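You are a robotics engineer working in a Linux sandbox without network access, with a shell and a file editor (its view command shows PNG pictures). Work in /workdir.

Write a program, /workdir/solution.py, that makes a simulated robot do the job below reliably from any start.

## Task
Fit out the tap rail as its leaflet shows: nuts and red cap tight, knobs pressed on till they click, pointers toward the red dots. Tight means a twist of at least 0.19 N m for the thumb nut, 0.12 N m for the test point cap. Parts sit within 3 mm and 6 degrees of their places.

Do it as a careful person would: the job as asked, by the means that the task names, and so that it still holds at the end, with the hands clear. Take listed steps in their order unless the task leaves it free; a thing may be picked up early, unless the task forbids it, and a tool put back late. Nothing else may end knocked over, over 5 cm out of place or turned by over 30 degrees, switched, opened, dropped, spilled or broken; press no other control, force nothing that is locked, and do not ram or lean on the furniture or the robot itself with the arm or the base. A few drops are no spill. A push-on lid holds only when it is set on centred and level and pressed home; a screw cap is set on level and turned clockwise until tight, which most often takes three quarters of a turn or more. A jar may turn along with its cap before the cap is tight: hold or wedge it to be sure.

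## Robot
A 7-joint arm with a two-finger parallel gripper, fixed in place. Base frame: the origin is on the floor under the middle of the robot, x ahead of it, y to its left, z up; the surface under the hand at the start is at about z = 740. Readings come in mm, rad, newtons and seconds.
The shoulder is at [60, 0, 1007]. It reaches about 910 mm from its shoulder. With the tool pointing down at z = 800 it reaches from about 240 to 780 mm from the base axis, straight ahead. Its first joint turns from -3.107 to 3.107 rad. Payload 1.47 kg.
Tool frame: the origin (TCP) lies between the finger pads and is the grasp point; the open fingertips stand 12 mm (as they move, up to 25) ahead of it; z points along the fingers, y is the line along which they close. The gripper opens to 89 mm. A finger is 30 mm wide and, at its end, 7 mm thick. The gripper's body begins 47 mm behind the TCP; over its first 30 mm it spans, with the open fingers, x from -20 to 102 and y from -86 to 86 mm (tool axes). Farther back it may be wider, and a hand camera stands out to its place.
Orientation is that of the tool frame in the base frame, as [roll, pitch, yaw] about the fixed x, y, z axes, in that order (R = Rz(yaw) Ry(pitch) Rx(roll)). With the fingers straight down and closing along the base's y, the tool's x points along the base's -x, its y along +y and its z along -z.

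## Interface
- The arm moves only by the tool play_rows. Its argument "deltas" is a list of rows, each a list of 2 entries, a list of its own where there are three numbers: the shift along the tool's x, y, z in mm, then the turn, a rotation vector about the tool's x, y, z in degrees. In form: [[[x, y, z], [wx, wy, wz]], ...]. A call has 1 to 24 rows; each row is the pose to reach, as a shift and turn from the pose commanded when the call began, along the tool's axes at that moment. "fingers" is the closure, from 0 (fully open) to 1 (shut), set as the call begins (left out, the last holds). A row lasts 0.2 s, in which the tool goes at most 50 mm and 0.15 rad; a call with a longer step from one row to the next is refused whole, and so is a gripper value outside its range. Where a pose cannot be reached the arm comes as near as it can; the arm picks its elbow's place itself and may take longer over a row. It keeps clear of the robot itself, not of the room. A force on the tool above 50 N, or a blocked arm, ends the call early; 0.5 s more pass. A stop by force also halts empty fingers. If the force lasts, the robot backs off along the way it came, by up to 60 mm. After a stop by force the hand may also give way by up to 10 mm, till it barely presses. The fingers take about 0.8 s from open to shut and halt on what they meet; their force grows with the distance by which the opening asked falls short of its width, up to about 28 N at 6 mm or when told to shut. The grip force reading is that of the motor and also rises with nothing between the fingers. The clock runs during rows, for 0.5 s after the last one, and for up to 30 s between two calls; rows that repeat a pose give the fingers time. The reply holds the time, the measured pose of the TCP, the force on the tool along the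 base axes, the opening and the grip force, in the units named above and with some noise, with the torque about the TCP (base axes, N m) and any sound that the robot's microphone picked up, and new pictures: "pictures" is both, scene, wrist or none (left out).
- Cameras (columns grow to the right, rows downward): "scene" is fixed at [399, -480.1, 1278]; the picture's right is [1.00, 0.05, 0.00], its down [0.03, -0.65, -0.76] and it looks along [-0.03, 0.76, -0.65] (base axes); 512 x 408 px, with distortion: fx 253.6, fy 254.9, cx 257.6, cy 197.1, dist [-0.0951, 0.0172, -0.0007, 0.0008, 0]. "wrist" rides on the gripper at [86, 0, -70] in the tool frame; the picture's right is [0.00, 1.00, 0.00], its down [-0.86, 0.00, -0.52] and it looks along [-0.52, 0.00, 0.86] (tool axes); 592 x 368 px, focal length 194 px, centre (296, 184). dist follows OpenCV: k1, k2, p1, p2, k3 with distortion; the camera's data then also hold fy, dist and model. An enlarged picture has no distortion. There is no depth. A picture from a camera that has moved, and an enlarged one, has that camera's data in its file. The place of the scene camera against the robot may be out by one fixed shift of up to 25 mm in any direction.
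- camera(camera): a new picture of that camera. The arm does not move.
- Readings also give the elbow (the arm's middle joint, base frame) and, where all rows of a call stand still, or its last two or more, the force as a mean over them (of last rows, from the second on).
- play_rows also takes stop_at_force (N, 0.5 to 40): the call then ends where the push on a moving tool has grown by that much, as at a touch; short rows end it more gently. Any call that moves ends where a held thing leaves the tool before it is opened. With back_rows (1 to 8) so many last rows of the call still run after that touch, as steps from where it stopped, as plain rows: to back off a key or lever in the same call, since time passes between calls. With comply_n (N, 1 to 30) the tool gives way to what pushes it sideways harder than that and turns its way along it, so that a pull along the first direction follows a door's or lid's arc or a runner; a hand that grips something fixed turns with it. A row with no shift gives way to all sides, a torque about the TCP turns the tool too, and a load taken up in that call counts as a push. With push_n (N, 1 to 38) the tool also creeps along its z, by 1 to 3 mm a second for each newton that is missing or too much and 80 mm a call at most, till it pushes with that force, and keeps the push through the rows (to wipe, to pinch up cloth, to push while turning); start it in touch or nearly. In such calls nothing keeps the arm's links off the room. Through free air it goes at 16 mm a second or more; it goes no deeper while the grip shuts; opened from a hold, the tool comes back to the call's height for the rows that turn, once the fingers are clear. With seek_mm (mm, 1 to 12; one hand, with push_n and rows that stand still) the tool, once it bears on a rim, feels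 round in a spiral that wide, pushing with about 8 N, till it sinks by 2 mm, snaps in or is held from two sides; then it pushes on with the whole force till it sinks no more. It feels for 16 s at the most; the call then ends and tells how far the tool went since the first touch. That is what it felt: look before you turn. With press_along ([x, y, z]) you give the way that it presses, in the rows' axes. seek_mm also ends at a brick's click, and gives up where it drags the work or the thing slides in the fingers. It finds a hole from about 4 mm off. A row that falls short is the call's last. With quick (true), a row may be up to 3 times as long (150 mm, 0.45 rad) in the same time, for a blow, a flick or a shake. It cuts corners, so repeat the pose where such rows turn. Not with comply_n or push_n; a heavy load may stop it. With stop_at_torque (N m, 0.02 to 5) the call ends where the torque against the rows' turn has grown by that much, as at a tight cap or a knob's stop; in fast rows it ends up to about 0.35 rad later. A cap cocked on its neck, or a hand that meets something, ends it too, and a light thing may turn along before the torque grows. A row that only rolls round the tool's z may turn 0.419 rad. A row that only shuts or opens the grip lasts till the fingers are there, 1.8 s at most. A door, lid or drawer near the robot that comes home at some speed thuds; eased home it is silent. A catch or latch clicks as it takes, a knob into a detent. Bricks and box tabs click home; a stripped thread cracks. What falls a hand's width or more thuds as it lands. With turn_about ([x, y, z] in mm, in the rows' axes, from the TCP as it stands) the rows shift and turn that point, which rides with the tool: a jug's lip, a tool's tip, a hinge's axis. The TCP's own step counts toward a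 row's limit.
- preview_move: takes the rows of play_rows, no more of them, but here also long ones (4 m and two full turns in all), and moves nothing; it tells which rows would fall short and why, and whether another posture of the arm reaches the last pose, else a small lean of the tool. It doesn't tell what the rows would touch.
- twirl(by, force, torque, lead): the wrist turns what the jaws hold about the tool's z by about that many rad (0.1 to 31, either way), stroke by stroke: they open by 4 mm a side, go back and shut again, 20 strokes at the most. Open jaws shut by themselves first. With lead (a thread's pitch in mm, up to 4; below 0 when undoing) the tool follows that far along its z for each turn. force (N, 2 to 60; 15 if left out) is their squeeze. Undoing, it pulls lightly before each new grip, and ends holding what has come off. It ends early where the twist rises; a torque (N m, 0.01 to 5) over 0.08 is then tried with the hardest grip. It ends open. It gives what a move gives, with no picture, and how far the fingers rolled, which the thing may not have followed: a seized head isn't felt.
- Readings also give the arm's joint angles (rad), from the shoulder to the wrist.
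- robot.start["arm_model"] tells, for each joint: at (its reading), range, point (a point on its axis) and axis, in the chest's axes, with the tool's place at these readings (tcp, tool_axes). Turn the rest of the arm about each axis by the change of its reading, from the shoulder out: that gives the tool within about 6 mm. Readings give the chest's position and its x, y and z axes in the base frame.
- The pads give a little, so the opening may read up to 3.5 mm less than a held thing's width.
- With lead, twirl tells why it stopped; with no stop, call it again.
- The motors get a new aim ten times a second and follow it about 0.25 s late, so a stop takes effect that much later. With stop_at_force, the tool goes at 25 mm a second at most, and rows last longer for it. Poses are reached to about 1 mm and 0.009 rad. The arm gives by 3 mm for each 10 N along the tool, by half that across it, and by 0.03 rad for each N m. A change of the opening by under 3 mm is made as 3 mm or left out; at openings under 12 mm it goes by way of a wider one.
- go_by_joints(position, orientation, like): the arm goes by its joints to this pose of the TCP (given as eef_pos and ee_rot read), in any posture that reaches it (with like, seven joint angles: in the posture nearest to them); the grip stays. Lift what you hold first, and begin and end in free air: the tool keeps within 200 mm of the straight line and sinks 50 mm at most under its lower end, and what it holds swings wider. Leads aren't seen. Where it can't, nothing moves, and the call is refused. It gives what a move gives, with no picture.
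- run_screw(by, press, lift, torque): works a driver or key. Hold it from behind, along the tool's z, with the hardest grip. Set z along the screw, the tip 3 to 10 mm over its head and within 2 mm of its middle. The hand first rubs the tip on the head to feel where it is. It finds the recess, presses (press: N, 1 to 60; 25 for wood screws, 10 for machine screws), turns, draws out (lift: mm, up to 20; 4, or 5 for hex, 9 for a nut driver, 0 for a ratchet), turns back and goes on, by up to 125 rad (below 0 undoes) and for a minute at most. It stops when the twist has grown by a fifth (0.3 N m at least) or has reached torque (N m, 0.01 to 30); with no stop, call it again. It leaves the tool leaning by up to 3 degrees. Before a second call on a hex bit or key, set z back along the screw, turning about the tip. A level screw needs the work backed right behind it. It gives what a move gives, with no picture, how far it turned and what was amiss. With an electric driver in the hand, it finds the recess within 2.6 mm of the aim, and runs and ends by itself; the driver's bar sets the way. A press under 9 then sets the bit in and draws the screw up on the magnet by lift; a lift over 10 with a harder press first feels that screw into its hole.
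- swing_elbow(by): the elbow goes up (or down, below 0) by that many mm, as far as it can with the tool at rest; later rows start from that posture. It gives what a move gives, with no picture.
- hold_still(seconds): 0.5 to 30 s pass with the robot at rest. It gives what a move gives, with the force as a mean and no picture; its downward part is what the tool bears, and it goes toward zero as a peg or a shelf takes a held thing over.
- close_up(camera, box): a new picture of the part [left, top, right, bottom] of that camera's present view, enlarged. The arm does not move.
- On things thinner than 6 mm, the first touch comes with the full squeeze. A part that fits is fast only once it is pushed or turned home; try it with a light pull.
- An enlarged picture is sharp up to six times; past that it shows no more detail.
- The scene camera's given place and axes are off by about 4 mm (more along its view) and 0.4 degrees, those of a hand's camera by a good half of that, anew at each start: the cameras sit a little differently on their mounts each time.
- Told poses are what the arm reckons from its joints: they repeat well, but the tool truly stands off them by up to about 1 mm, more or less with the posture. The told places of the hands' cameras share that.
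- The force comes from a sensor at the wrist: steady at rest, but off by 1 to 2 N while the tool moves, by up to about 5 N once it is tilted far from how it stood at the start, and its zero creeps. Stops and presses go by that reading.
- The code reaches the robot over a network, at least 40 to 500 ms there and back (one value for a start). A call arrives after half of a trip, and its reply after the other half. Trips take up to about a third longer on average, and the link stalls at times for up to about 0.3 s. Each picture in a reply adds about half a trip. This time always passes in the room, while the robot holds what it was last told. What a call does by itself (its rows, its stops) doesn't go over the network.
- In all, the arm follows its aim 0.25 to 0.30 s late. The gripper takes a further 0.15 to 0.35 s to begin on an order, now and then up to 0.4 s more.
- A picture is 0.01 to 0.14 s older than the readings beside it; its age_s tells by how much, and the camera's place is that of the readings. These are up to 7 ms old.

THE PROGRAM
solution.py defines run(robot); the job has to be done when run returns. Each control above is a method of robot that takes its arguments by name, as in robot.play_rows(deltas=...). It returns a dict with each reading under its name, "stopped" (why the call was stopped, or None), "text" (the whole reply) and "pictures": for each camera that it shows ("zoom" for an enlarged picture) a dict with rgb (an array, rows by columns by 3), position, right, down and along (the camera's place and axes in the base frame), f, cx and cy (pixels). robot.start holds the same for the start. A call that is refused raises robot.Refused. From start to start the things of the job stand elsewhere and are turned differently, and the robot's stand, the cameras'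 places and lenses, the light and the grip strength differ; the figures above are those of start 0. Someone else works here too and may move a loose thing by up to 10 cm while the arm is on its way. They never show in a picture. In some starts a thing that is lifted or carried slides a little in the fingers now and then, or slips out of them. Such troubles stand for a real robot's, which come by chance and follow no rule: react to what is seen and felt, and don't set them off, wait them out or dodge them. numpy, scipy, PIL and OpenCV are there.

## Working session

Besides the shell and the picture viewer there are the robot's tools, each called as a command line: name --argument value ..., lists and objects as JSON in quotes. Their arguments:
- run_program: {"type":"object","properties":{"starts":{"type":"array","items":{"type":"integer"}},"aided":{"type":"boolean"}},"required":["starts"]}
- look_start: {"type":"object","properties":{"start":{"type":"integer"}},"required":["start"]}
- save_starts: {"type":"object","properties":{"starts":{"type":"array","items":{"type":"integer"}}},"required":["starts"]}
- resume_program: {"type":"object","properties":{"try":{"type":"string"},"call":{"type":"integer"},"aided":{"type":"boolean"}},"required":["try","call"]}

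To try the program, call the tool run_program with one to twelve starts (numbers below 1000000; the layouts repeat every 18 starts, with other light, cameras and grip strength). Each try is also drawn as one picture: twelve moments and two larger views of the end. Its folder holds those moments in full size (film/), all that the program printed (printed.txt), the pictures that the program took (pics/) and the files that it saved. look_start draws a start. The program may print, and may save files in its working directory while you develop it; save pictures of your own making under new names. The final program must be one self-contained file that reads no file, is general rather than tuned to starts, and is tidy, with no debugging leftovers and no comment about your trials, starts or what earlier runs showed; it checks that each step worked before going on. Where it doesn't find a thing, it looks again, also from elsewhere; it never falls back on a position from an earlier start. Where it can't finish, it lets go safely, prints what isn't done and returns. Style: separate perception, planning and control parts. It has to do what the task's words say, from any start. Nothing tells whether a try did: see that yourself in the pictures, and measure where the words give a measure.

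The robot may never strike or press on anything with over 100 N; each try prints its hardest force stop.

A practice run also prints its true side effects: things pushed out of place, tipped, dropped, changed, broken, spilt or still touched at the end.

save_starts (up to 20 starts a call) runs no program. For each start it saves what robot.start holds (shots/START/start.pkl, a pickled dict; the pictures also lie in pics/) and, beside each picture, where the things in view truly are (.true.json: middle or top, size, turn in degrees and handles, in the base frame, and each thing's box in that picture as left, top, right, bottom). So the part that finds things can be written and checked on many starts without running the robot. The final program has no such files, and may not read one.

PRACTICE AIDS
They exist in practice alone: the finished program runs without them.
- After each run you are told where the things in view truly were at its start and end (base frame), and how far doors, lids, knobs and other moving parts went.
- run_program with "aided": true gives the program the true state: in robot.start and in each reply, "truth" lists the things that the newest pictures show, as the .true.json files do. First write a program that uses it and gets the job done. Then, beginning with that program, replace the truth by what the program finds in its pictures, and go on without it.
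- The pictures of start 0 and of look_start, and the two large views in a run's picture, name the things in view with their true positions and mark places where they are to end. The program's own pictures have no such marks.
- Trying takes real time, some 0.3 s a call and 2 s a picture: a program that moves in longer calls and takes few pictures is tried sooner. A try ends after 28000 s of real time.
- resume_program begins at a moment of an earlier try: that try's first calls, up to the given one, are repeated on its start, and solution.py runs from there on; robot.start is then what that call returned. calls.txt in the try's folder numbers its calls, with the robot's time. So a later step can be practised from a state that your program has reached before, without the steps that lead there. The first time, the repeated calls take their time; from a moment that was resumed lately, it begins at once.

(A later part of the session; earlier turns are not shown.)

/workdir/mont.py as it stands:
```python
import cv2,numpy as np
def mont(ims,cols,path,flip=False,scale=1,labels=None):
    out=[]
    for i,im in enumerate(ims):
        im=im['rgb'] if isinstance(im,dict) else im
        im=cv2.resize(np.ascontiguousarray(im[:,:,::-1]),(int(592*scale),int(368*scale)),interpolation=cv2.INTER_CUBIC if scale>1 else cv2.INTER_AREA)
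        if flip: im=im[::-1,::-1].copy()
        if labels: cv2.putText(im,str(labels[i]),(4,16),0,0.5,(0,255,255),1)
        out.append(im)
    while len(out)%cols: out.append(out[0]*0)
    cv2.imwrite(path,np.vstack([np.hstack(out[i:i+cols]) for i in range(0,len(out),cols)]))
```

View /workdir/tmp/a.png

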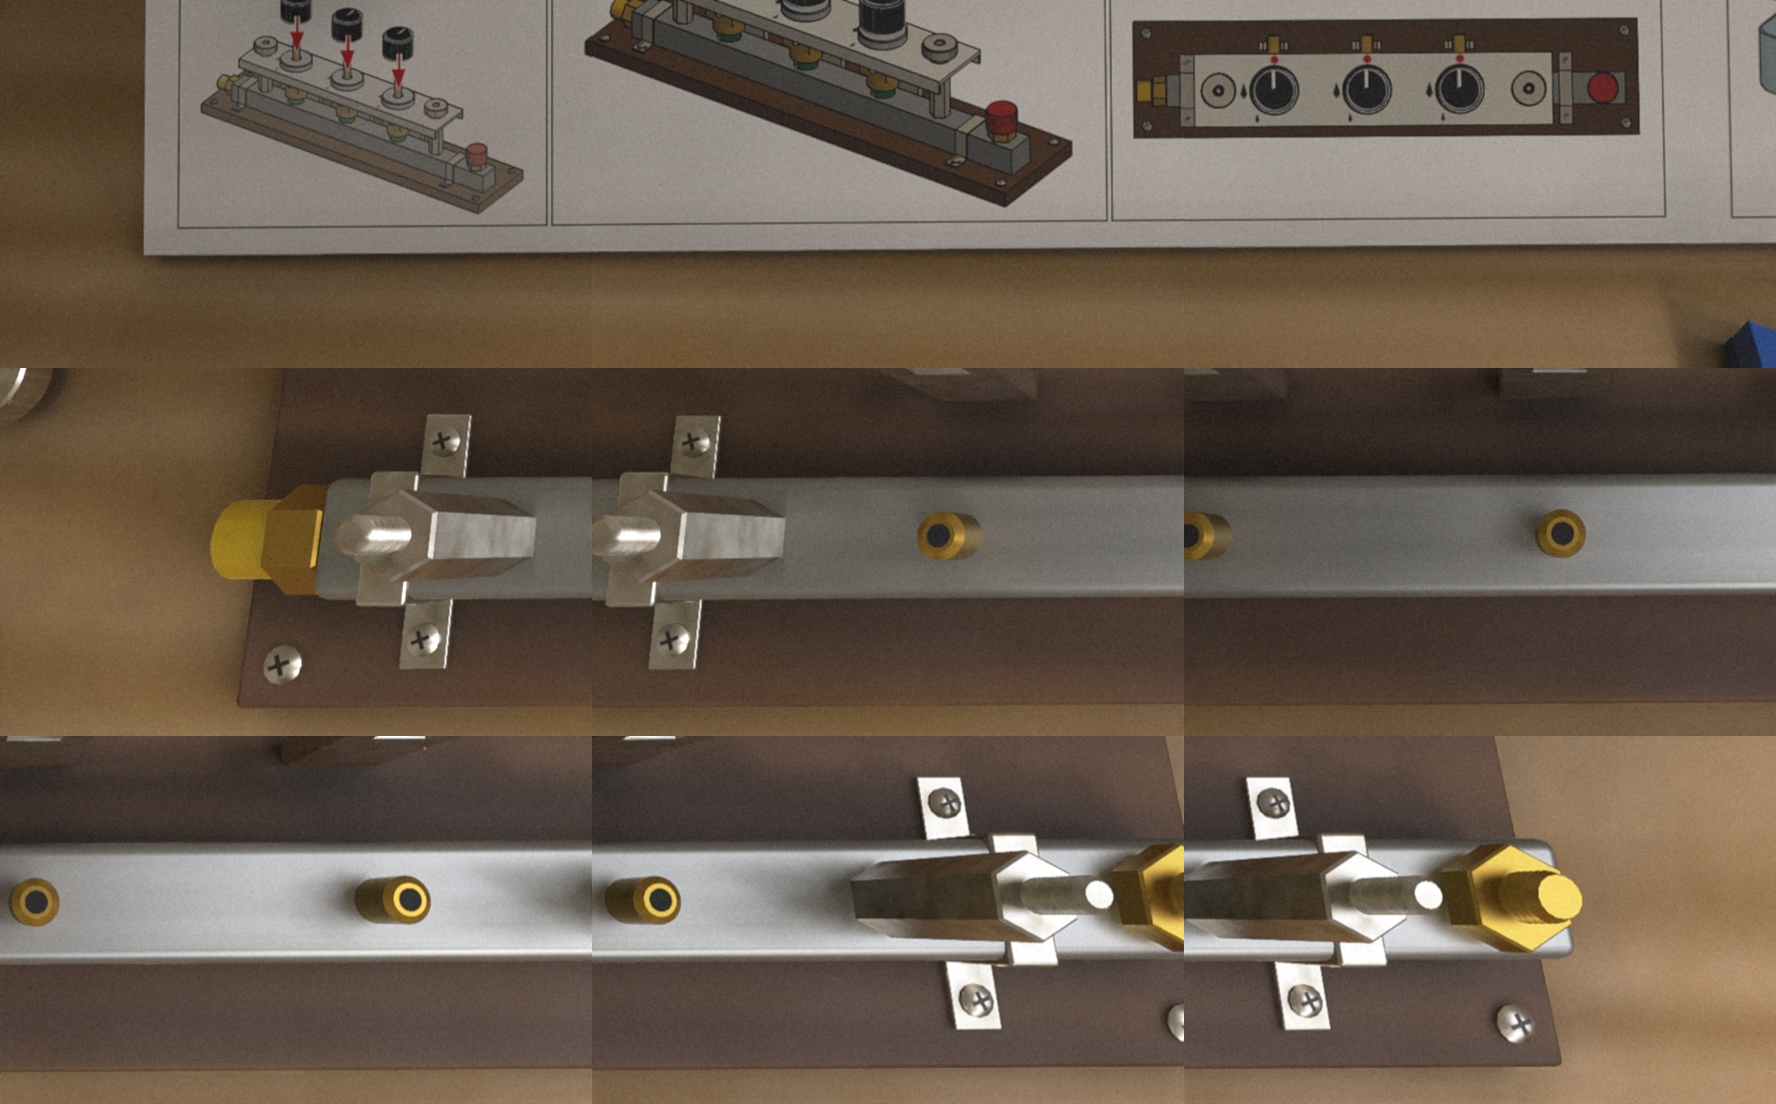

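View /workdir/tmp/b.png

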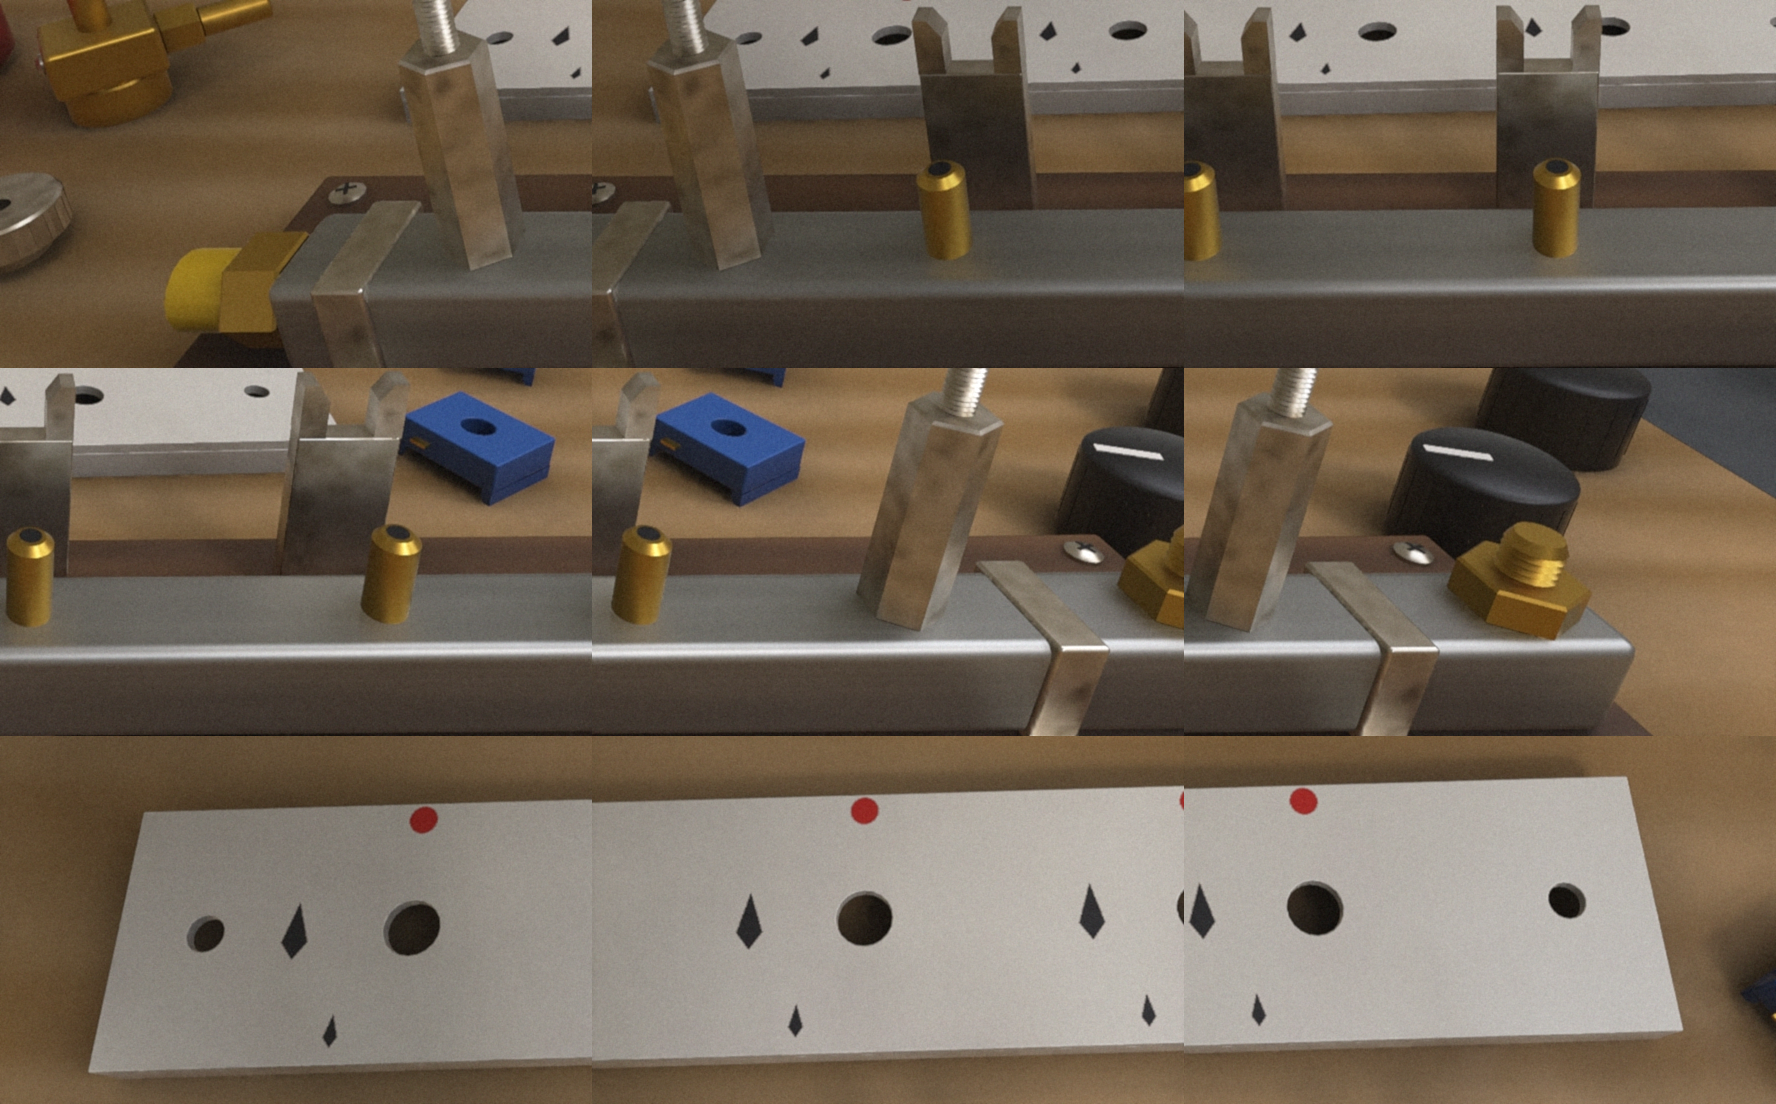

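View /workdir/tmp/c.png

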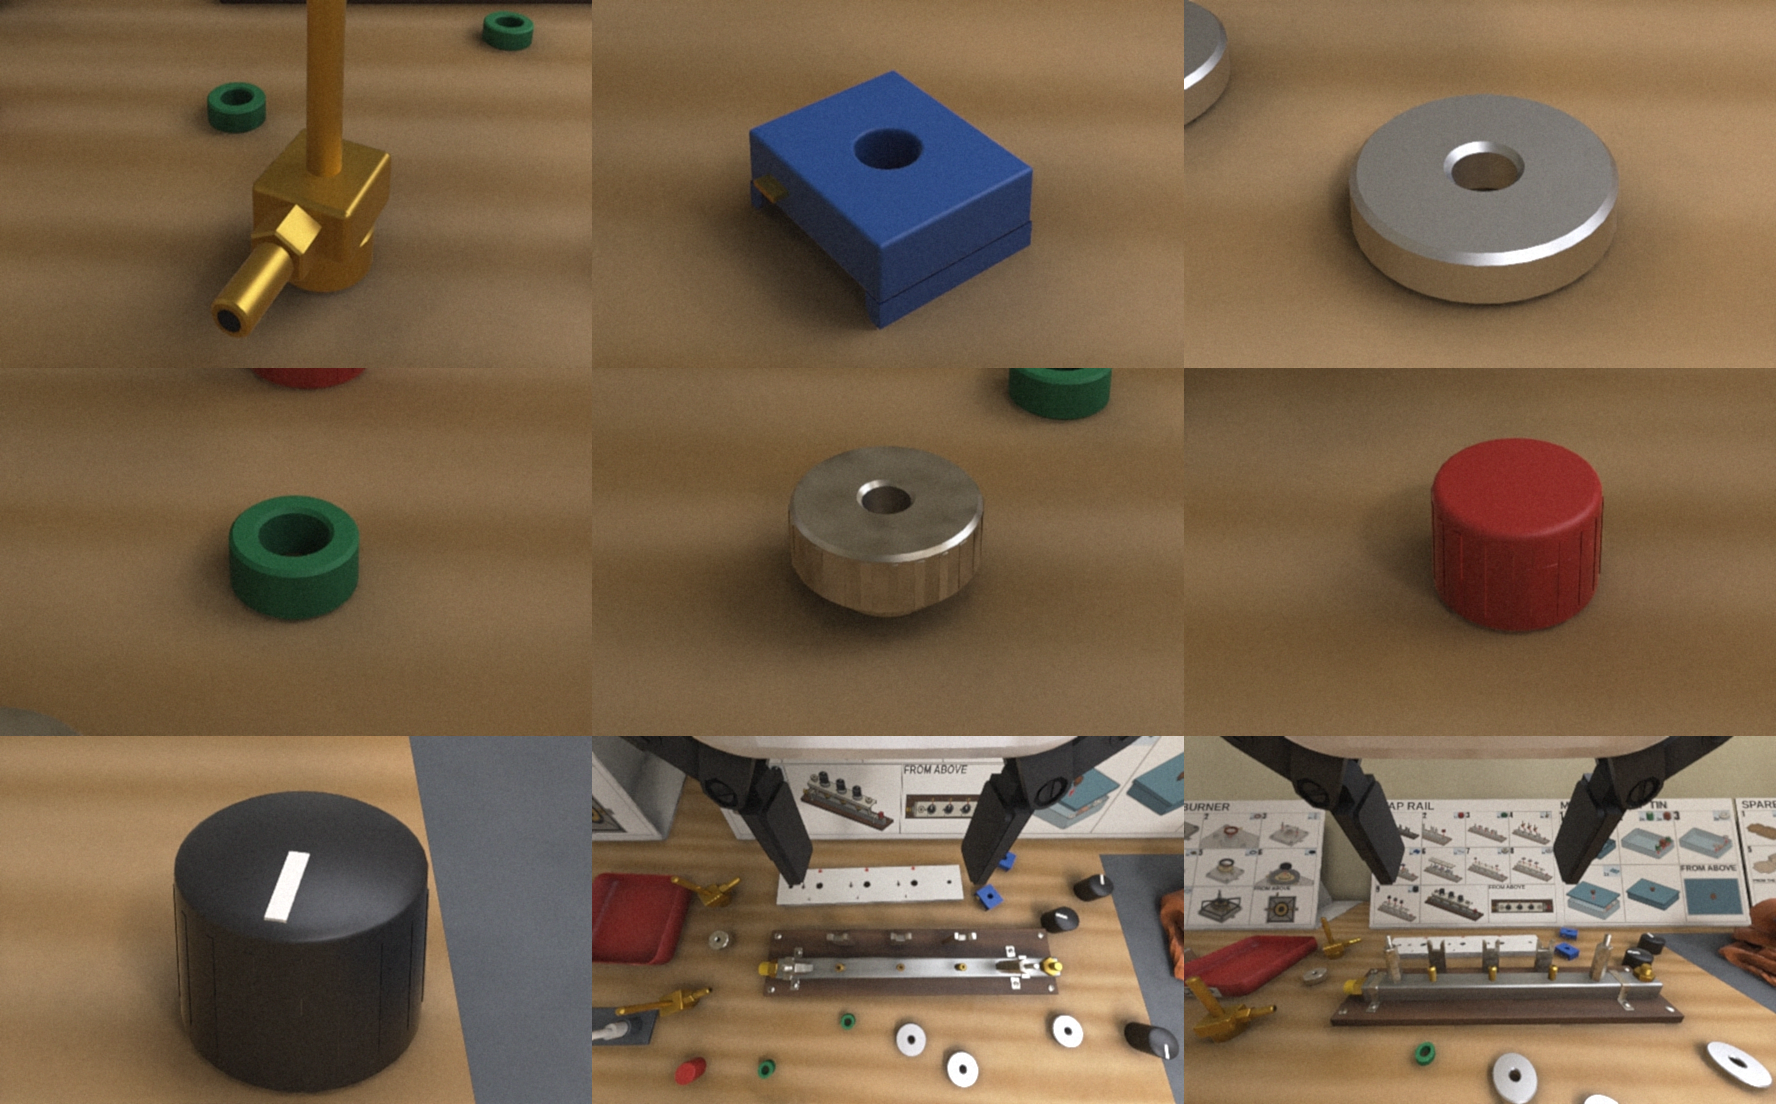

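```bash
cd /workdir; cat > lib1.py <<'EOF'
import numpy as np, cv2, json, pickle
from scipy.spatial.transform import Rotation as Rot
np.set_printoptions(precision=2,suppress=True,linewidth=160)
CAM=np.array([86,0,-70.])
def pose_of(r):
    return np.array(r['eef_pos'],float), Rot.from_euler('xyz', r['ee_rot']).as_matrix()
def down(yaw, tilt=0.0):
    a=np.radians(yaw)
    x=np.array([np.cos(a),np.sin(a),0]); z=np.array([0,0,-1.]); y=np.cross(z,x)
    return np.stack([x,y,z],1)@Rot.from_euler('y',tilt,degrees=True).as_matrix()
class Kin:
    def __init__(s,start):
        m=start['arm_model']; A=np.array(start['chest axes']).T; o=np.array(start['chest position'])
        s.at=np.array(m['at']); s.range=np.array(m['range'])
        s.pt=np.array(m['point'])@A.T+o; s.ax=np.array(m['axis'])@A.T; s.ax/=np.linalg.norm(s.ax,axis=1)[:,None]
        s.p0,s.R0=pose_of(start)
    def fk(s,q):
        R=np.eye(3); t=np.zeros(3); P=[];W=[]
        for i in range(7):
            P.append(R@s.pt[i]+t); W.append(R@s.ax[i])
            Ri=Rot.from_rotvec(s.ax[i]*(q[i]-s.at[i])).as_matrix()
            t=t+R@(s.pt[i]-Ri@s.pt[i]); R=R@Ri
        p=R@s.p0+t; P=np.array(P);W=np.array(W)
        return p,R@s.R0,np.vstack([np.cross(W,p-P).T,W.T])
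    def ik(s,p,R,swivel=0):
        az=np.arctan2(p[1]-s.pt[0,1],p[0]-s.pt[0,0]); yaw=np.arctan2(R[1,0],R[0,0])
        q=np.array([az,0.3,swivel,1.5,0,1.3,(az-yaw+np.pi)%(2*np.pi)-np.pi])
        for _ in range(60):
            pp,RR,J=s.fk(q); e=np.r_[(p-pp)/300,Rot.from_matrix(R@RR.T).as_rotvec()]
            if np.abs(e).max()<1e-4: 
                q[6]=(q[6]+np.pi)%(2*np.pi)-np.pi; return q
            J[:3]/=300; J[:,2]=0
            dq=J.T@np.linalg.solve(J@J.T+1e-4*np.eye(6),e); q=q+dq*min(1,0.4/np.abs(dq).max())
        return None
class Arm:
    def __init__(s,robot):
        s.r=robot; s.last=robot.start; s.kin=Kin(robot.start)
    @property
    def p(s): return pose_of(s.last)[0]
    @property
    def R(s): return pose_of(s.last)[1]
    def go(s,p,R=None,step=45,hold=0,**kw):
        p=np.array(p,float); R=s.R if R is None else R
        while True:
            d=s.R.T@(p-s.p); w=Rot.from_matrix(s.R.T@R).as_rotvec()
            n=max(1,int(np.ceil(max(np.linalg.norm(d)/step,np.linalg.norm(w)/0.14))))
            m=min(n,24-hold)
            rows=[[list(d*(i+1)/n),list(np.degrees(w)*(i+1)/n)] for i in range(m)]
            rows+=[rows[-1]]*hold
            s.last=s.r.play_rows(deltas=rows,**kw)
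            if s.last['stopped'] or m==n: break
        return s.last
    def still(s,n=1,**kw):
        s.last=s.r.play_rows(deltas=[[[0,0,0],[0,0,0]]]*n,**kw); return s.last
    def jump(s,p,R):
        p=np.array(p,float)
        for sw in (0,0.3,-0.3,0.6,-0.6):
            q=s.kin.ik(p,R,sw)
            if q is not None and abs(q[6])<2.98: break
        s.last=s.r.go_by_joints(position=list(p),orientation=list(Rot.from_matrix(R).as_euler('xyz')),like=list(q))
        s.want=q
        return s.last
def proj(pic,P):
    d=np.atleast_2d(P)-pic['position']
    z=d@pic['along']
    return np.stack([pic['cx']+pic['f']*(d@pic['right'])/z, pic['cy']+pic['f']*(d@pic['down'])/z],1)
def zoom_tool(a,P,k):
    """zoom of the wrist camera on base point P"""
    t=a.R.T@(np.array(P)-a.p)-CAM
    z=t@[-0.5161,0,0.8565]; u=296+194.5*t[1]/z; v=184+194.5*(t@[-0.8565,0,-0.5161])/z
    w,h=592/k,368/k
    l=np.clip(u-w/2,0,592-w); t=np.clip(v-h/2,0,368-h)
    r=a.r.close_up(camera='wrist',box=[float(l),float(t),float(l+w),float(t+h)])
    pic=dict(r['pictures']['zoom']); pic['tcp']=a.p; pic['R']=a.R; pic['q']=a.last['joint angles']; pic['gap']=a.last['finger_gap']
    return pic
def brief(r):
    return ' '.join(f"{k}={r.get(k)}" for k in ('time','eef_pos','ft_force','ft_torque','finger_gap','gripper_force','stopped'))
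EOF
cat lib1.py > solution.py; cat >> solution.py <<'EOF'
STORE={}
def run(robot):
    a=Arm(robot)
    sc=robot.start['pictures']['scene']
    P=sc['position']+sc['along']*450+sc['down']*40
    for name,x in (('x',sc['along']),('y',sc['right'])):
        z=sc['down']; R=np.stack([x,np.cross(z,x),z],1); R=Rot.from_matrix(R).as_matrix()
        r=a.jump(P,R); print(r['text'],a.want,P)
        for f in ((0,0.3,0.55,0.75,1) if name=='x' else (0.55,)):
            r=a.still(fingers=f); print(f,brief(r))
            u,v=proj(sc,P-z*70)[0]
            pic=dict(robot.close_up(camera='scene',box=[u-90,v-72,u+90,v+72])['pictures']['zoom']); pic['tcp']=a.p; pic['R']=a.R
            STORE[f'{name}{f}']=pic
    r=a.jump([380,-120,850],down(0)); print(r['text'],a.want)
    for f in (0,0.2,0.4,0.55,0.7,0.8,0.9,1):
        a.go([380,-120,775],down(0),fingers=f,hold=4); print(f,brief(a.last))
        r=a.go([380,-120,745],down(0),step=1.3,stop_at_force=3); print(f,brief(r))
        r=a.still(3); print(f,brief(r))
        if f in (0,0.55,0.8,1):
            a.go([380,-120,775],down(0))
            STORE[f'w{f}']=zoom_tool(a,a.p,2.5)
    print(r['text'])
    for d in ([0,0,50],[1,0,0],[0.5,0,0],[0.3,0,0],[-0.3,0,0],[0,0.3,0],[0,-0.5,0],[30,0,0],[0,0,-20]):
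        t=a.p+d; r=a.go(t,down(0)); e=a.p-t; r=a.still(2); print(d,e,a.p-t,r['ee_rot'])
    pickle.dump(STORE,open('store.pkl','wb'))
EOF
```

```text
(no output)
```

run_program --starts '[0]'

```text
start 0: the program ran to its end; ended at 107 s after 65 calls; force stops 0; side effects: none; picture: runs/006_start0/film.png
truly, at the start (base frame, mm): tap seal middle [527.0, 81.0, 744.0], turned 171.0 degrees; gas tap middle [403.0, 159.0, 776.0], turned 63.0 degrees; spark switch middle [693.0, -119.0, 746.0], turned -149.0 degrees; bezel middle [475.0, -59.0, 744.0], turned -173.0 degrees; tap seal middle [475.0, 177.0, 744.0], turned -173.0 degrees; gas tap middle [558.0, 278.0, 776.0], turned -160.0 degrees; spark switch middle [755.0, -149.0, 746.0], turned -118.0 degrees; bezel middle [507.0, 1.0, 744.0], turned -18.0 degrees; tap seal middle [412.0, 267.0, 744.0], turned 102.0 degrees; gas tap middle [702.0, 264.0, 776.0], turned -140.0 degrees; spark switch middle [407.0, 60.0, 746.0], turned -143.0 degrees; bezel middle [515.0, -194.0, 744.0], turned -81.0 degrees; control panel middle [713.0, 55.0, 745.0], turned -88.0 degrees; control knob middle [507.0, -288.0, 753.0], turned 78.0 degrees; control knob middle [704.0, -270.0, 753.0], turned -100.0 degrees; control knob middle [656.0, -211.0, 753.0], turned -20.0 degrees
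truly, at the end (base frame, mm): tap seal middle [527.0, 81.0, 744.0], turned 171.0 degrees; spark switch middle [693.0, -119.0, 746.0], turned -149.0 degrees; bezel middle [475.0, -59.0, 744.0], turned -173.0 degrees; gas tap middle [558.0, 278.0, 776.0], turned -160.0 degrees; spark switch middle [755.0, -149.0, 746.0], turned -118.0 degrees; bezel middle [507.0, 1.0, 744.0], turned -18.0 degrees; gas tap middle [702.0, 264.0, 776.0], turned -140.0 degrees; spark switch middle [407.0, 60.0, 746.0], turned -143.0 degrees; bezel middle [515.0, -194.0, 744.0], turned -81.0 degrees; control panel middle [713.0, 55.0, 745.0], turned -88.0 degrees; control knob middle [507.0, -288.0, 753.0], turned 78.0 degrees; control knob middle [704.0, -270.0, 753.0], turned -100.0 degrees; control knob middle [656.0, -211.0, 753.0], turned -20.0 degrees; thumb nut middle [631.0, 260.0, 747.0], turned 39.0 degrees; orange t-shirt middle [651.0, -456.0, 773.0], its own corners (two of the hem, then the upper outer ends) [[570.0, -463.0, 741.0], [642.0, -451.0, 741.0], [696.0, -557.0, 741.0], [594.0, -381.0, 741.0]], the middle of its top edge [736.0, -479.0, 743.0], 21% lying open
ool changed by as much as was asked; the commanded pose now lies on the row's line, as far along as the tool got
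0.8 time=66.6 eef_pos=[380.4, -120.0, 765.8] ft_force=[-0.3, -0.2, 0.0] ft_torque=[0.03, -0.04, 0.01] finger_gap=17.6 gripper_force=0.1 stopped=None
0.9 time=70.4 eef_pos=[380.9, -119.7, 775.8] ft_force=[-0.6, 0.1, -0.2] ft_torque=[-0.02, -0.08, 0.0] finger_gap=9.2 gripper_force=0.1 stopped=None
0.9 time=73.3 eef_pos=[380.2, -119.6, 765.3] ft_force=[-0.3, -0.1, 0.9] ft_torque=[0.01, -0.02, -0.02] finger_gap=9.2 gripper_force=0.1 stopped=stopped in row 10: the force on the tool changed by as much as was asked; the commanded pose now lies on the row's line, as far along as the tool got
0.9 time=74.9 eef_pos=[380.7, -119.6, 765.4] ft_force=[0.2, -0.3, 0.3] ft_torque=[0.03, 0.01, 0.0] finger_gap=9.2 gripper_force=0.0 stopped=None
1 time=76.8 eef_pos=[380.1, -120.6, 774.6] ft_force=[-0.3, 0.1, -0.2] ft_torque=[-0.01, -0.02, 0.0] finger_gap=0.0 gripper_force=21.7 stopped=None
1 time=79.7 eef_pos=[379.4, -119.7, 764.7] ft_force=[-0.3, 0.1, 0.1] ft_torque=[-0.02, -0.06, 0.0] finger_gap=0.0 gripper_force=21.4 stopped=stopped in row 10: the force on the tool changed by as much as was asked; the commanded pose now lies on the row's line, as far along as the tool got
1 time=81.3 eef_pos=[379.4, -119.8, 764.7] ft_force=[-0.6, 0.3, 0.1] ft_torque=[-0.03, -0.07, -0.01] finger_gap=0.0 gripper_force=21.9 stopped=None
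time: 81.3
eef_pos: [379.4, -119.8, 764.7]
ee_rot: [3.141, -0.002, 0.007]
ft_force: [-0.6, 0.3, 0.1]
mean force: [-0.44, 0.25, 0.11]
ft_torque: [-0.03, -0.07, -0.01]
finger_gap: 0.0
gripper_force: 21.9
joint angles: [-0.33, 0.033, -0.03, 2.716, 0.005, 0.391, -0.368]
elbow: [117.9, -22.0, 1298.2]
joints allow a turn about the tool's z of: [3.316, -2.618]
chest position: [0.1, 0.1, 1006.9]
chest axes: [[1.0, 0.0, 0.0], [0.0, 1.0, 0.0], [0.0, 0.0, 1.0]]
[0, 0, 50] [-0.5  0.3  0. ] [-0.4  0.3 -0.5] [3.142, -0.002, -0.002]
[1, 0, 0] [ 0.  -0.1  0. ] [ 0.  -0.1  0. ] [-3.142, 0.007, -0.002]
[0.5, 0, 0] [ 0.4 -0.1  0.2] [ 0.4 -0.1  0.2] [3.141, -0.002, -0.002]
[0.3, 0, 0] [-0.3  0.   0. ] [-0.3  0.   0. ] [3.141, -0.002, -0.002]
[-0.3, 0, 0] [0.3 0.  0. ] [0.3 0.  0. ] [3.141, -0.002, 0.007]
[0, 0.3, 0] [ 0.  -0.3 -0.1] [ 0.  -0.3 -0.1] [-3.141, -0.002, -0.001]
[0, -0.5, 0] [0.1 0.5 0.1] [0.1 0.5 0.1] [3.141, 0.007, -0.003]
[30, 0, 0] [-0.1  0.2 -0.3] [-0.3  0.2 -0.2] [3.141, -0.002, -0.002]
[0, 0, -20] [ 0.2  0.  -0.1] [0.3 0.  0.1] [-3.14, 0.002, 0.007]
```

```bash
cd /workdir; grep -v -E "^(chest|elbow|ft_|finger_gap|gripper_f|time|joints allow)" runs/006_start0/printed.txt | cut -c1-170 | head -42; cat runs/006_start0/calls.txt | head -16 | tr '\n' ';'; cat > tmp/g.py <<'EOF'
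import pickle,cv2,numpy as np
from lib1 import *
from mont import *
S=pickle.load(open('runs/006_start0/store.pkl','rb'))
out=[]
for k in ['x0','x0.3','x0.55','x0.75','x1','y0.55']:
    p=S[k]; s=2.4
    a,b=np.meshgrid(np.arange(-120,120,1/s),np.arange(-170,40,1/s))
    ax=p['R'][:,1] if k[0]=='x' else p['R'][:,0]
    P=p['tcp']+a[...,None]*ax+b[...,None]*p['R'][:,2]
    uv=proj(p,P.reshape(-1,3)).reshape(*a.shape,2).astype(np.float32)
    im=cv2.remap(p['rgb'],uv[...,0]-.5,uv[...,1]-.5,cv2.INTER_CUBIC)[:,:,::-1].copy()
    im=(255*(im/255.)**0.6).astype(np.uint8)
    for v in range(-120,120,20):
        cv2.line(im,(int((v+120)*s),0),(int((v+120)*s),8),(0,0,255),1); cv2.putText(im,str(v),(int((v+120)*s)-8,20),0,.35,(0,0,255))
        for w in range(-160,40,20): cv2.circle(im,(int((v+120)*s),int((w+170)*s)),1,(0,255,0),-1)
    for v in range(-160,40,20): cv2.putText(im,str(v),(0,int((v+170)*s)+4),0,.35,(0,0,255))
    out.append(im)
cv2.imwrite('tmp/a.png',np.vstack([np.hstack(out[:3]),np.hstack(out[3:])]))
mont([S[f'w{f}'] for f in (0,0.55,0.8,1)],2,'tmp/b.png')
EOF
PYTHONPATH=. python3 tmp/g.py
```

```text
eef_pos: [384.7, -164.2, 956.0]
ee_rot: [3.138, 0.704, 1.611]
joint angles: [-0.082, -0.436, -0.023, 2.621, -0.853, 1.031, -1.229]
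0 time=3.5 eef_pos=[384.7, -164.2, 955.8] ft_force=[-0.4, -0.2, 0.0] ft_torque=[0.03, -0.05, 0.05] finger_gap=88.8 gripper_force=0.1 stopped=None
0.3 time=5.8 eef_pos=[384.7, -164.2, 955.8] ft_force=[-0.4, -0.1, 0.0] ft_torque=[0.01, -0.04, 0.03] finger_gap=61.9 gripper_force=0.1 stopped=None
0.55 time=7.9 eef_pos=[384.7, -164.2, 955.8] ft_force=[-0.5, -0.2, -0.1] ft_torque=[0.03, -0.06, 0.05] finger_gap=39.9 gripper_force=0.1 stopped=None
0.75 time=10.1 eef_pos=[384.7, -164.2, 955.8] ft_force=[-0.5, -0.1, 0.0] ft_torque=[0.02, -0.06, 0.05] finger_gap=22.1 gripper_force=0.1 stopped=None
1 time=12.6 eef_pos=[384.7, -164.2, 955.8] ft_force=[-0.5, -0.2, 0.0] ft_torque=[0.02, -0.06, 0.05] finger_gap=0.0 gripper_force=23.0 stopped=None
eef_pos: [384.4, -164.3, 955.5]
ee_rot: [2.44, 0.002, 0.047]
joint angles: [-0.138, -0.438, 0.026, 2.627, -0.836, 1.012, 0.321]
0.55 time=17.9 eef_pos=[384.3, -164.3, 955.6] ft_force=[-0.5, 0.0, -0.1] ft_torque=[0.0, -0.06, 0.04] finger_gap=39.9 gripper_force=0.1 stopped=None
eef_pos: [379.8, -120.2, 850.4]
ee_rot: [3.141, 0.005, -0.004]
joint angles: [-0.353, -0.236, -0.007, 2.658, -0.003, 0.724, -0.353]
0 time=22.8 eef_pos=[380.3, -119.6, 774.3] ft_force=[-0.1, 0.3, -0.1] ft_torque=[-0.04, 0.0, -0.01] finger_gap=88.4 gripper_force=0.0 stopped=None
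0 time=27.5 eef_pos=[380.3, -120.6, 752.9] ft_force=[0.0, 0.0, 0.6] ft_torque=[0.02, 0.01, 0.0] finger_gap=88.4 gripper_force=0.1 stopped=stopped in row 19: the force on 
0 time=29.1 eef_pos=[380.2, -120.6, 752.9] ft_force=[0.1, 0.0, 0.3] ft_torque=[0.02, 0.01, -0.01] finger_gap=88.4 gripper_force=0.1 stopped=None
0.2 time=32.9 eef_pos=[381.0, -120.5, 775.4] ft_force=[-0.6, -0.1, 0.0] ft_torque=[0.01, -0.1, 0.0] finger_gap=71.6 gripper_force=0.1 stopped=None
0.2 time=37.0 eef_pos=[380.6, -120.1, 758.9] ft_force=[-0.2, 0.1, 0.2] ft_torque=[-0.02, -0.02, 0.01] finger_gap=71.6 gripper_force=0.1 stopped=stopped in row 16: the for
0.2 time=38.5 eef_pos=[380.7, -120.0, 759.0] ft_force=[-0.4, 0.1, 0.0] ft_torque=[-0.01, -0.04, 0.01] finger_gap=71.6 gripper_force=0.0 stopped=None
0.4 time=40.5 eef_pos=[379.9, -120.2, 775.1] ft_force=[-0.6, -0.1, 0.0] ft_torque=[0.02, -0.08, -0.01] finger_gap=53.5 gripper_force=0.0 stopped=None
0.4 time=43.8 eef_pos=[380.2, -119.9, 762.6] ft_force=[-0.4, 0.0, 0.7] ft_torque=[0.01, -0.05, 0.0] finger_gap=53.5 gripper_force=0.2 stopped=stopped in row 12: the force
0.4 time=45.4 eef_pos=[380.2, -119.9, 762.6] ft_force=[-0.5, -0.1, 0.8] ft_torque=[0.02, -0.05, 0.01] finger_gap=53.5 gripper_force=0.0 stopped=None
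0.55 time=47.4 eef_pos=[379.1, -120.1, 774.9] ft_force=[-0.4, 0.0, -0.1] ft_torque=[0.0, -0.05, 0.0] finger_gap=39.7 gripper_force=0.1 stopped=None
0.55 time=50.4 eef_pos=[380.3, -120.0, 764.6] ft_force=[-0.4, -0.3, 0.2] ft_torque=[0.03, -0.05, -0.01] finger_gap=39.7 gripper_force=0.0 stopped=stopped in row 10: the f
0.55 time=52.0 eef_pos=[380.4, -120.1, 764.6] ft_force=[-0.4, -0.2, 0.0] ft_torque=[0.02, -0.05, -0.01] finger_gap=39.7 gripper_force=0.1 stopped=None
0.7 time=55.8 eef_pos=[380.6, -120.0, 774.8] ft_force=[-0.5, -0.1, -0.1] ft_torque=[0.02, -0.07, -0.01] finger_gap=26.5 gripper_force=0.1 stopped=None
0.7 time=58.5 eef_pos=[380.0, -120.3, 765.4] ft_force=[-0.3, -0.2, 0.6] ft_torque=[0.02, -0.04, 0.01] finger_gap=26.5 gripper_force=0.0 stopped=stopped in row 9: the forc
0.7 time=60.2 eef_pos=[380.1, -120.3, 765.4] ft_force=[-0.1, -0.2, 0.2] ft_torque=[0.02, -0.02, 0.01] finger_gap=26.5 gripper_force=0.0 stopped=None
0.8 time=62.2 eef_pos=[380.0, -119.6, 775.1] ft_force=[-0.4, 0.1, 0.1] ft_torque=[-0.02, -0.05, -0.02] finger_gap=17.6 gripper_force=0.1 stopped=None
0.8 time=65.0 eef_pos=[380.4, -120.0, 765.7] ft_force=[-0.3, -0.2, 0.2] ft_torque=[0.02, -0.06, 0.01] finger_gap=17.6 gripper_force=0.0 stopped=stopped in row 10: the for
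0.8 time=66.6 eef_pos=[380.4, -120.0, 765.8] ft_force=[-0.3, -0.2, 0.0] ft_torque=[0.03, -0.04, 0.01] finger_gap=17.6 gripper_force=0.1 stopped=None
0.9 time=70.4 eef_pos=[380.9, -119.7, 775.8] ft_force=[-0.6, 0.1, -0.2] ft_torque=[-0.02, -0.08, 0.0] finger_gap=9.2 gripper_force=0.1 stopped=None
0.9 time=73.3 eef_pos=[380.2, -119.6, 765.3] ft_force=[-0.3, -0.1, 0.9] ft_torque=[0.01, -0.02, -0.02] finger_gap=9.2 gripper_force=0.1 stopped=stopped in row 10: the for
0.9 time=74.9 eef_pos=[380.7, -119.6, 765.4] ft_force=[0.2, -0.3, 0.3] ft_torque=[0.03, 0.01, 0.0] finger_gap=9.2 gripper_force=0.0 stopped=None
1 time=76.8 eef_pos=[380.1, -120.6, 774.6] ft_force=[-0.3, 0.1, -0.2] ft_torque=[-0.01, -0.02, 0.0] finger_gap=0.0 gripper_force=21.7 stopped=None
1 time=79.7 eef_pos=[379.4, -119.7, 764.7] ft_force=[-0.3, 0.1, 0.1] ft_torque=[-0.02, -0.06, 0.0] finger_gap=0.0 gripper_force=21.4 stopped=stopped in row 10: the force 
1 time=81.3 eef_pos=[379.4, -119.8, 764.7] ft_force=[-0.6, 0.3, 0.1] ft_torque=[-0.03, -0.07, -0.01] finger_gap=0.0 gripper_force=21.9 stopped=None
eef_pos: [379.4, -119.8, 764.7]
ee_rot: [3.141, -0.002, 0.007]
mean force: [-0.44, 0.25, 0.11]
1 2.3 s go_by_joints;2 3.5 s play_rows;3 3.9 s close_up;4 5.8 s play_rows;5 6.2 s close_up;6 7.9 s play_rows;7 8.3 s close_up;8 10.1 s play_rows;9 10.6 s close_up;10 12.6 s play_rows;11 13.0 s close_up;12 16.2 s go_by_joints;13 17.9 s play_rows;14 18.3 s close_up;15 20.6 s go_by_joints;16 22.8 s play_rows;Traceback (most recent call last):
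  File "/workdir/tmp/g.py", line 1, in <module>
    import pickle,cv2,numpy as np
ModuleNotFoundError: No module named 'cv2'
```

View /workdir/tmp/a.png

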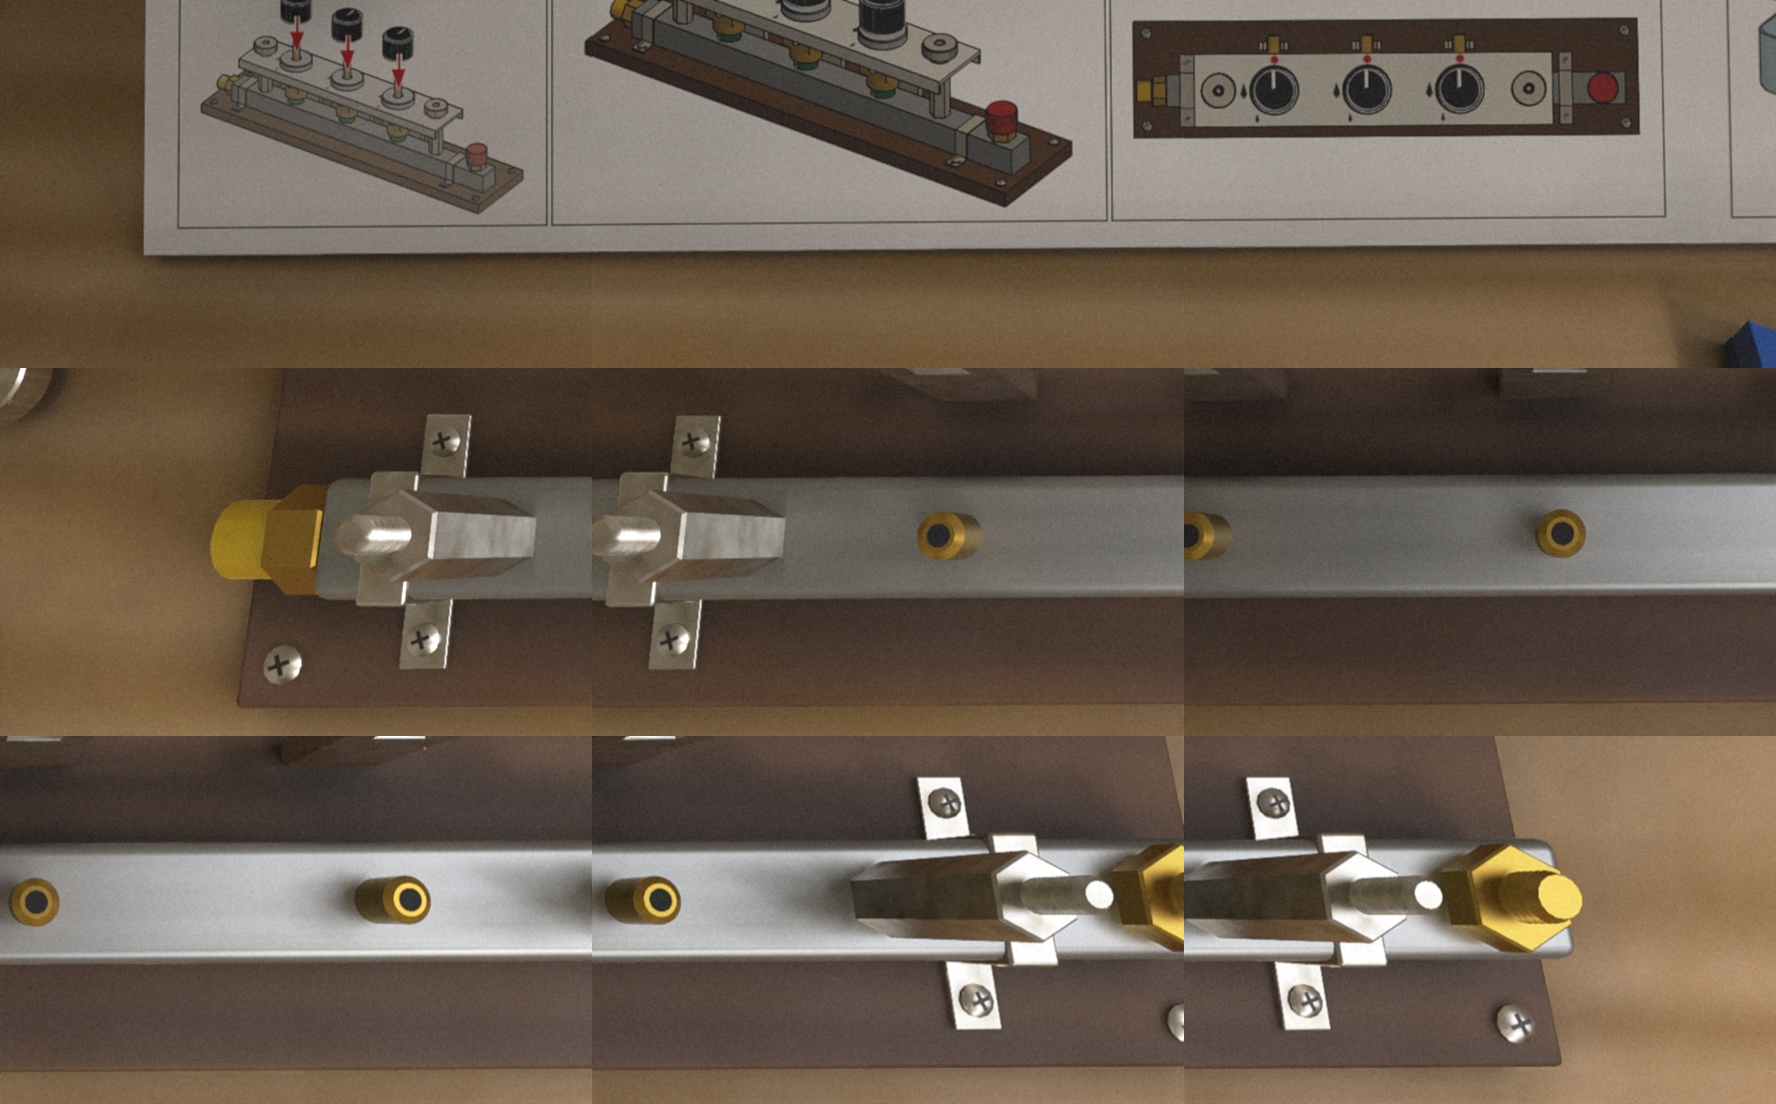

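View /workdir/tmp/b.png

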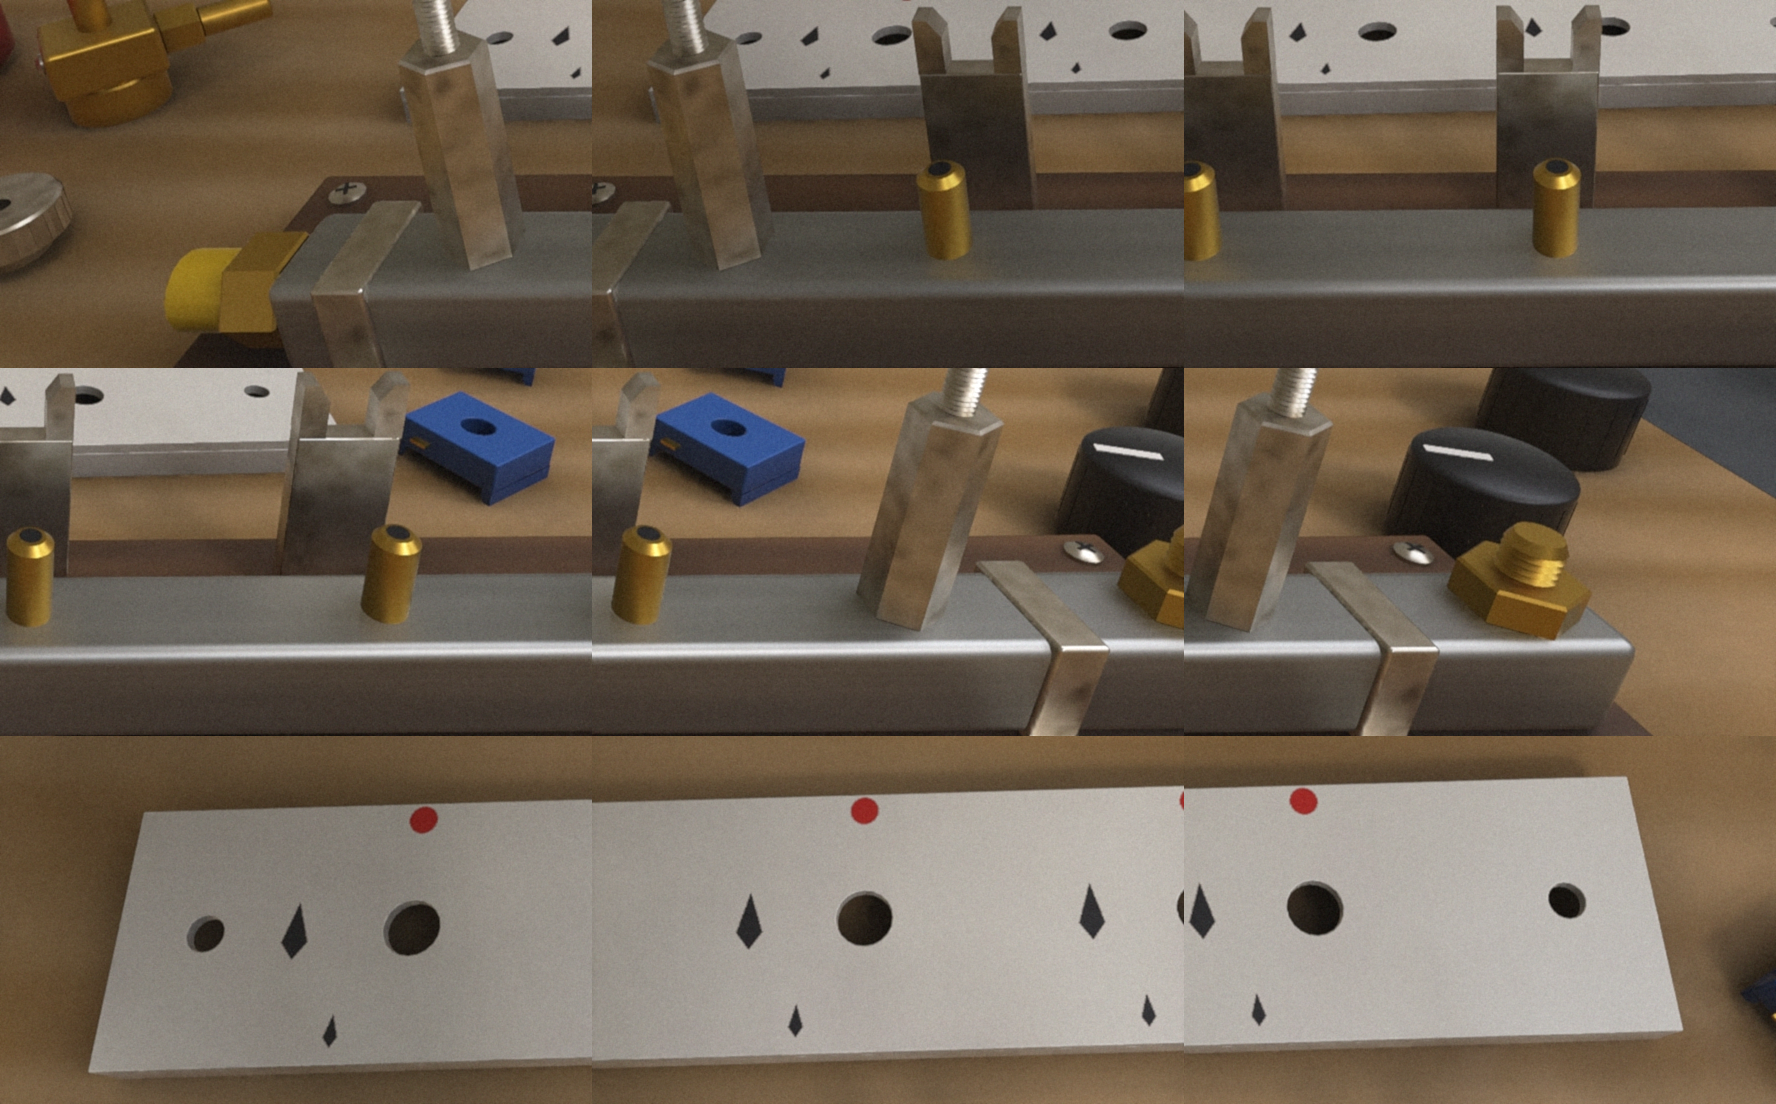

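```bash
cd /workdir; echo $PYTHONPATH; cat > py <<'EOF'
#!/bin/bash
PYTHONPATH=/workdir:$PYTHONPATH exec python3 "$@"
EOF
chmod +x py; ./py tmp/g.py && echo ok
```

```text
ok
```

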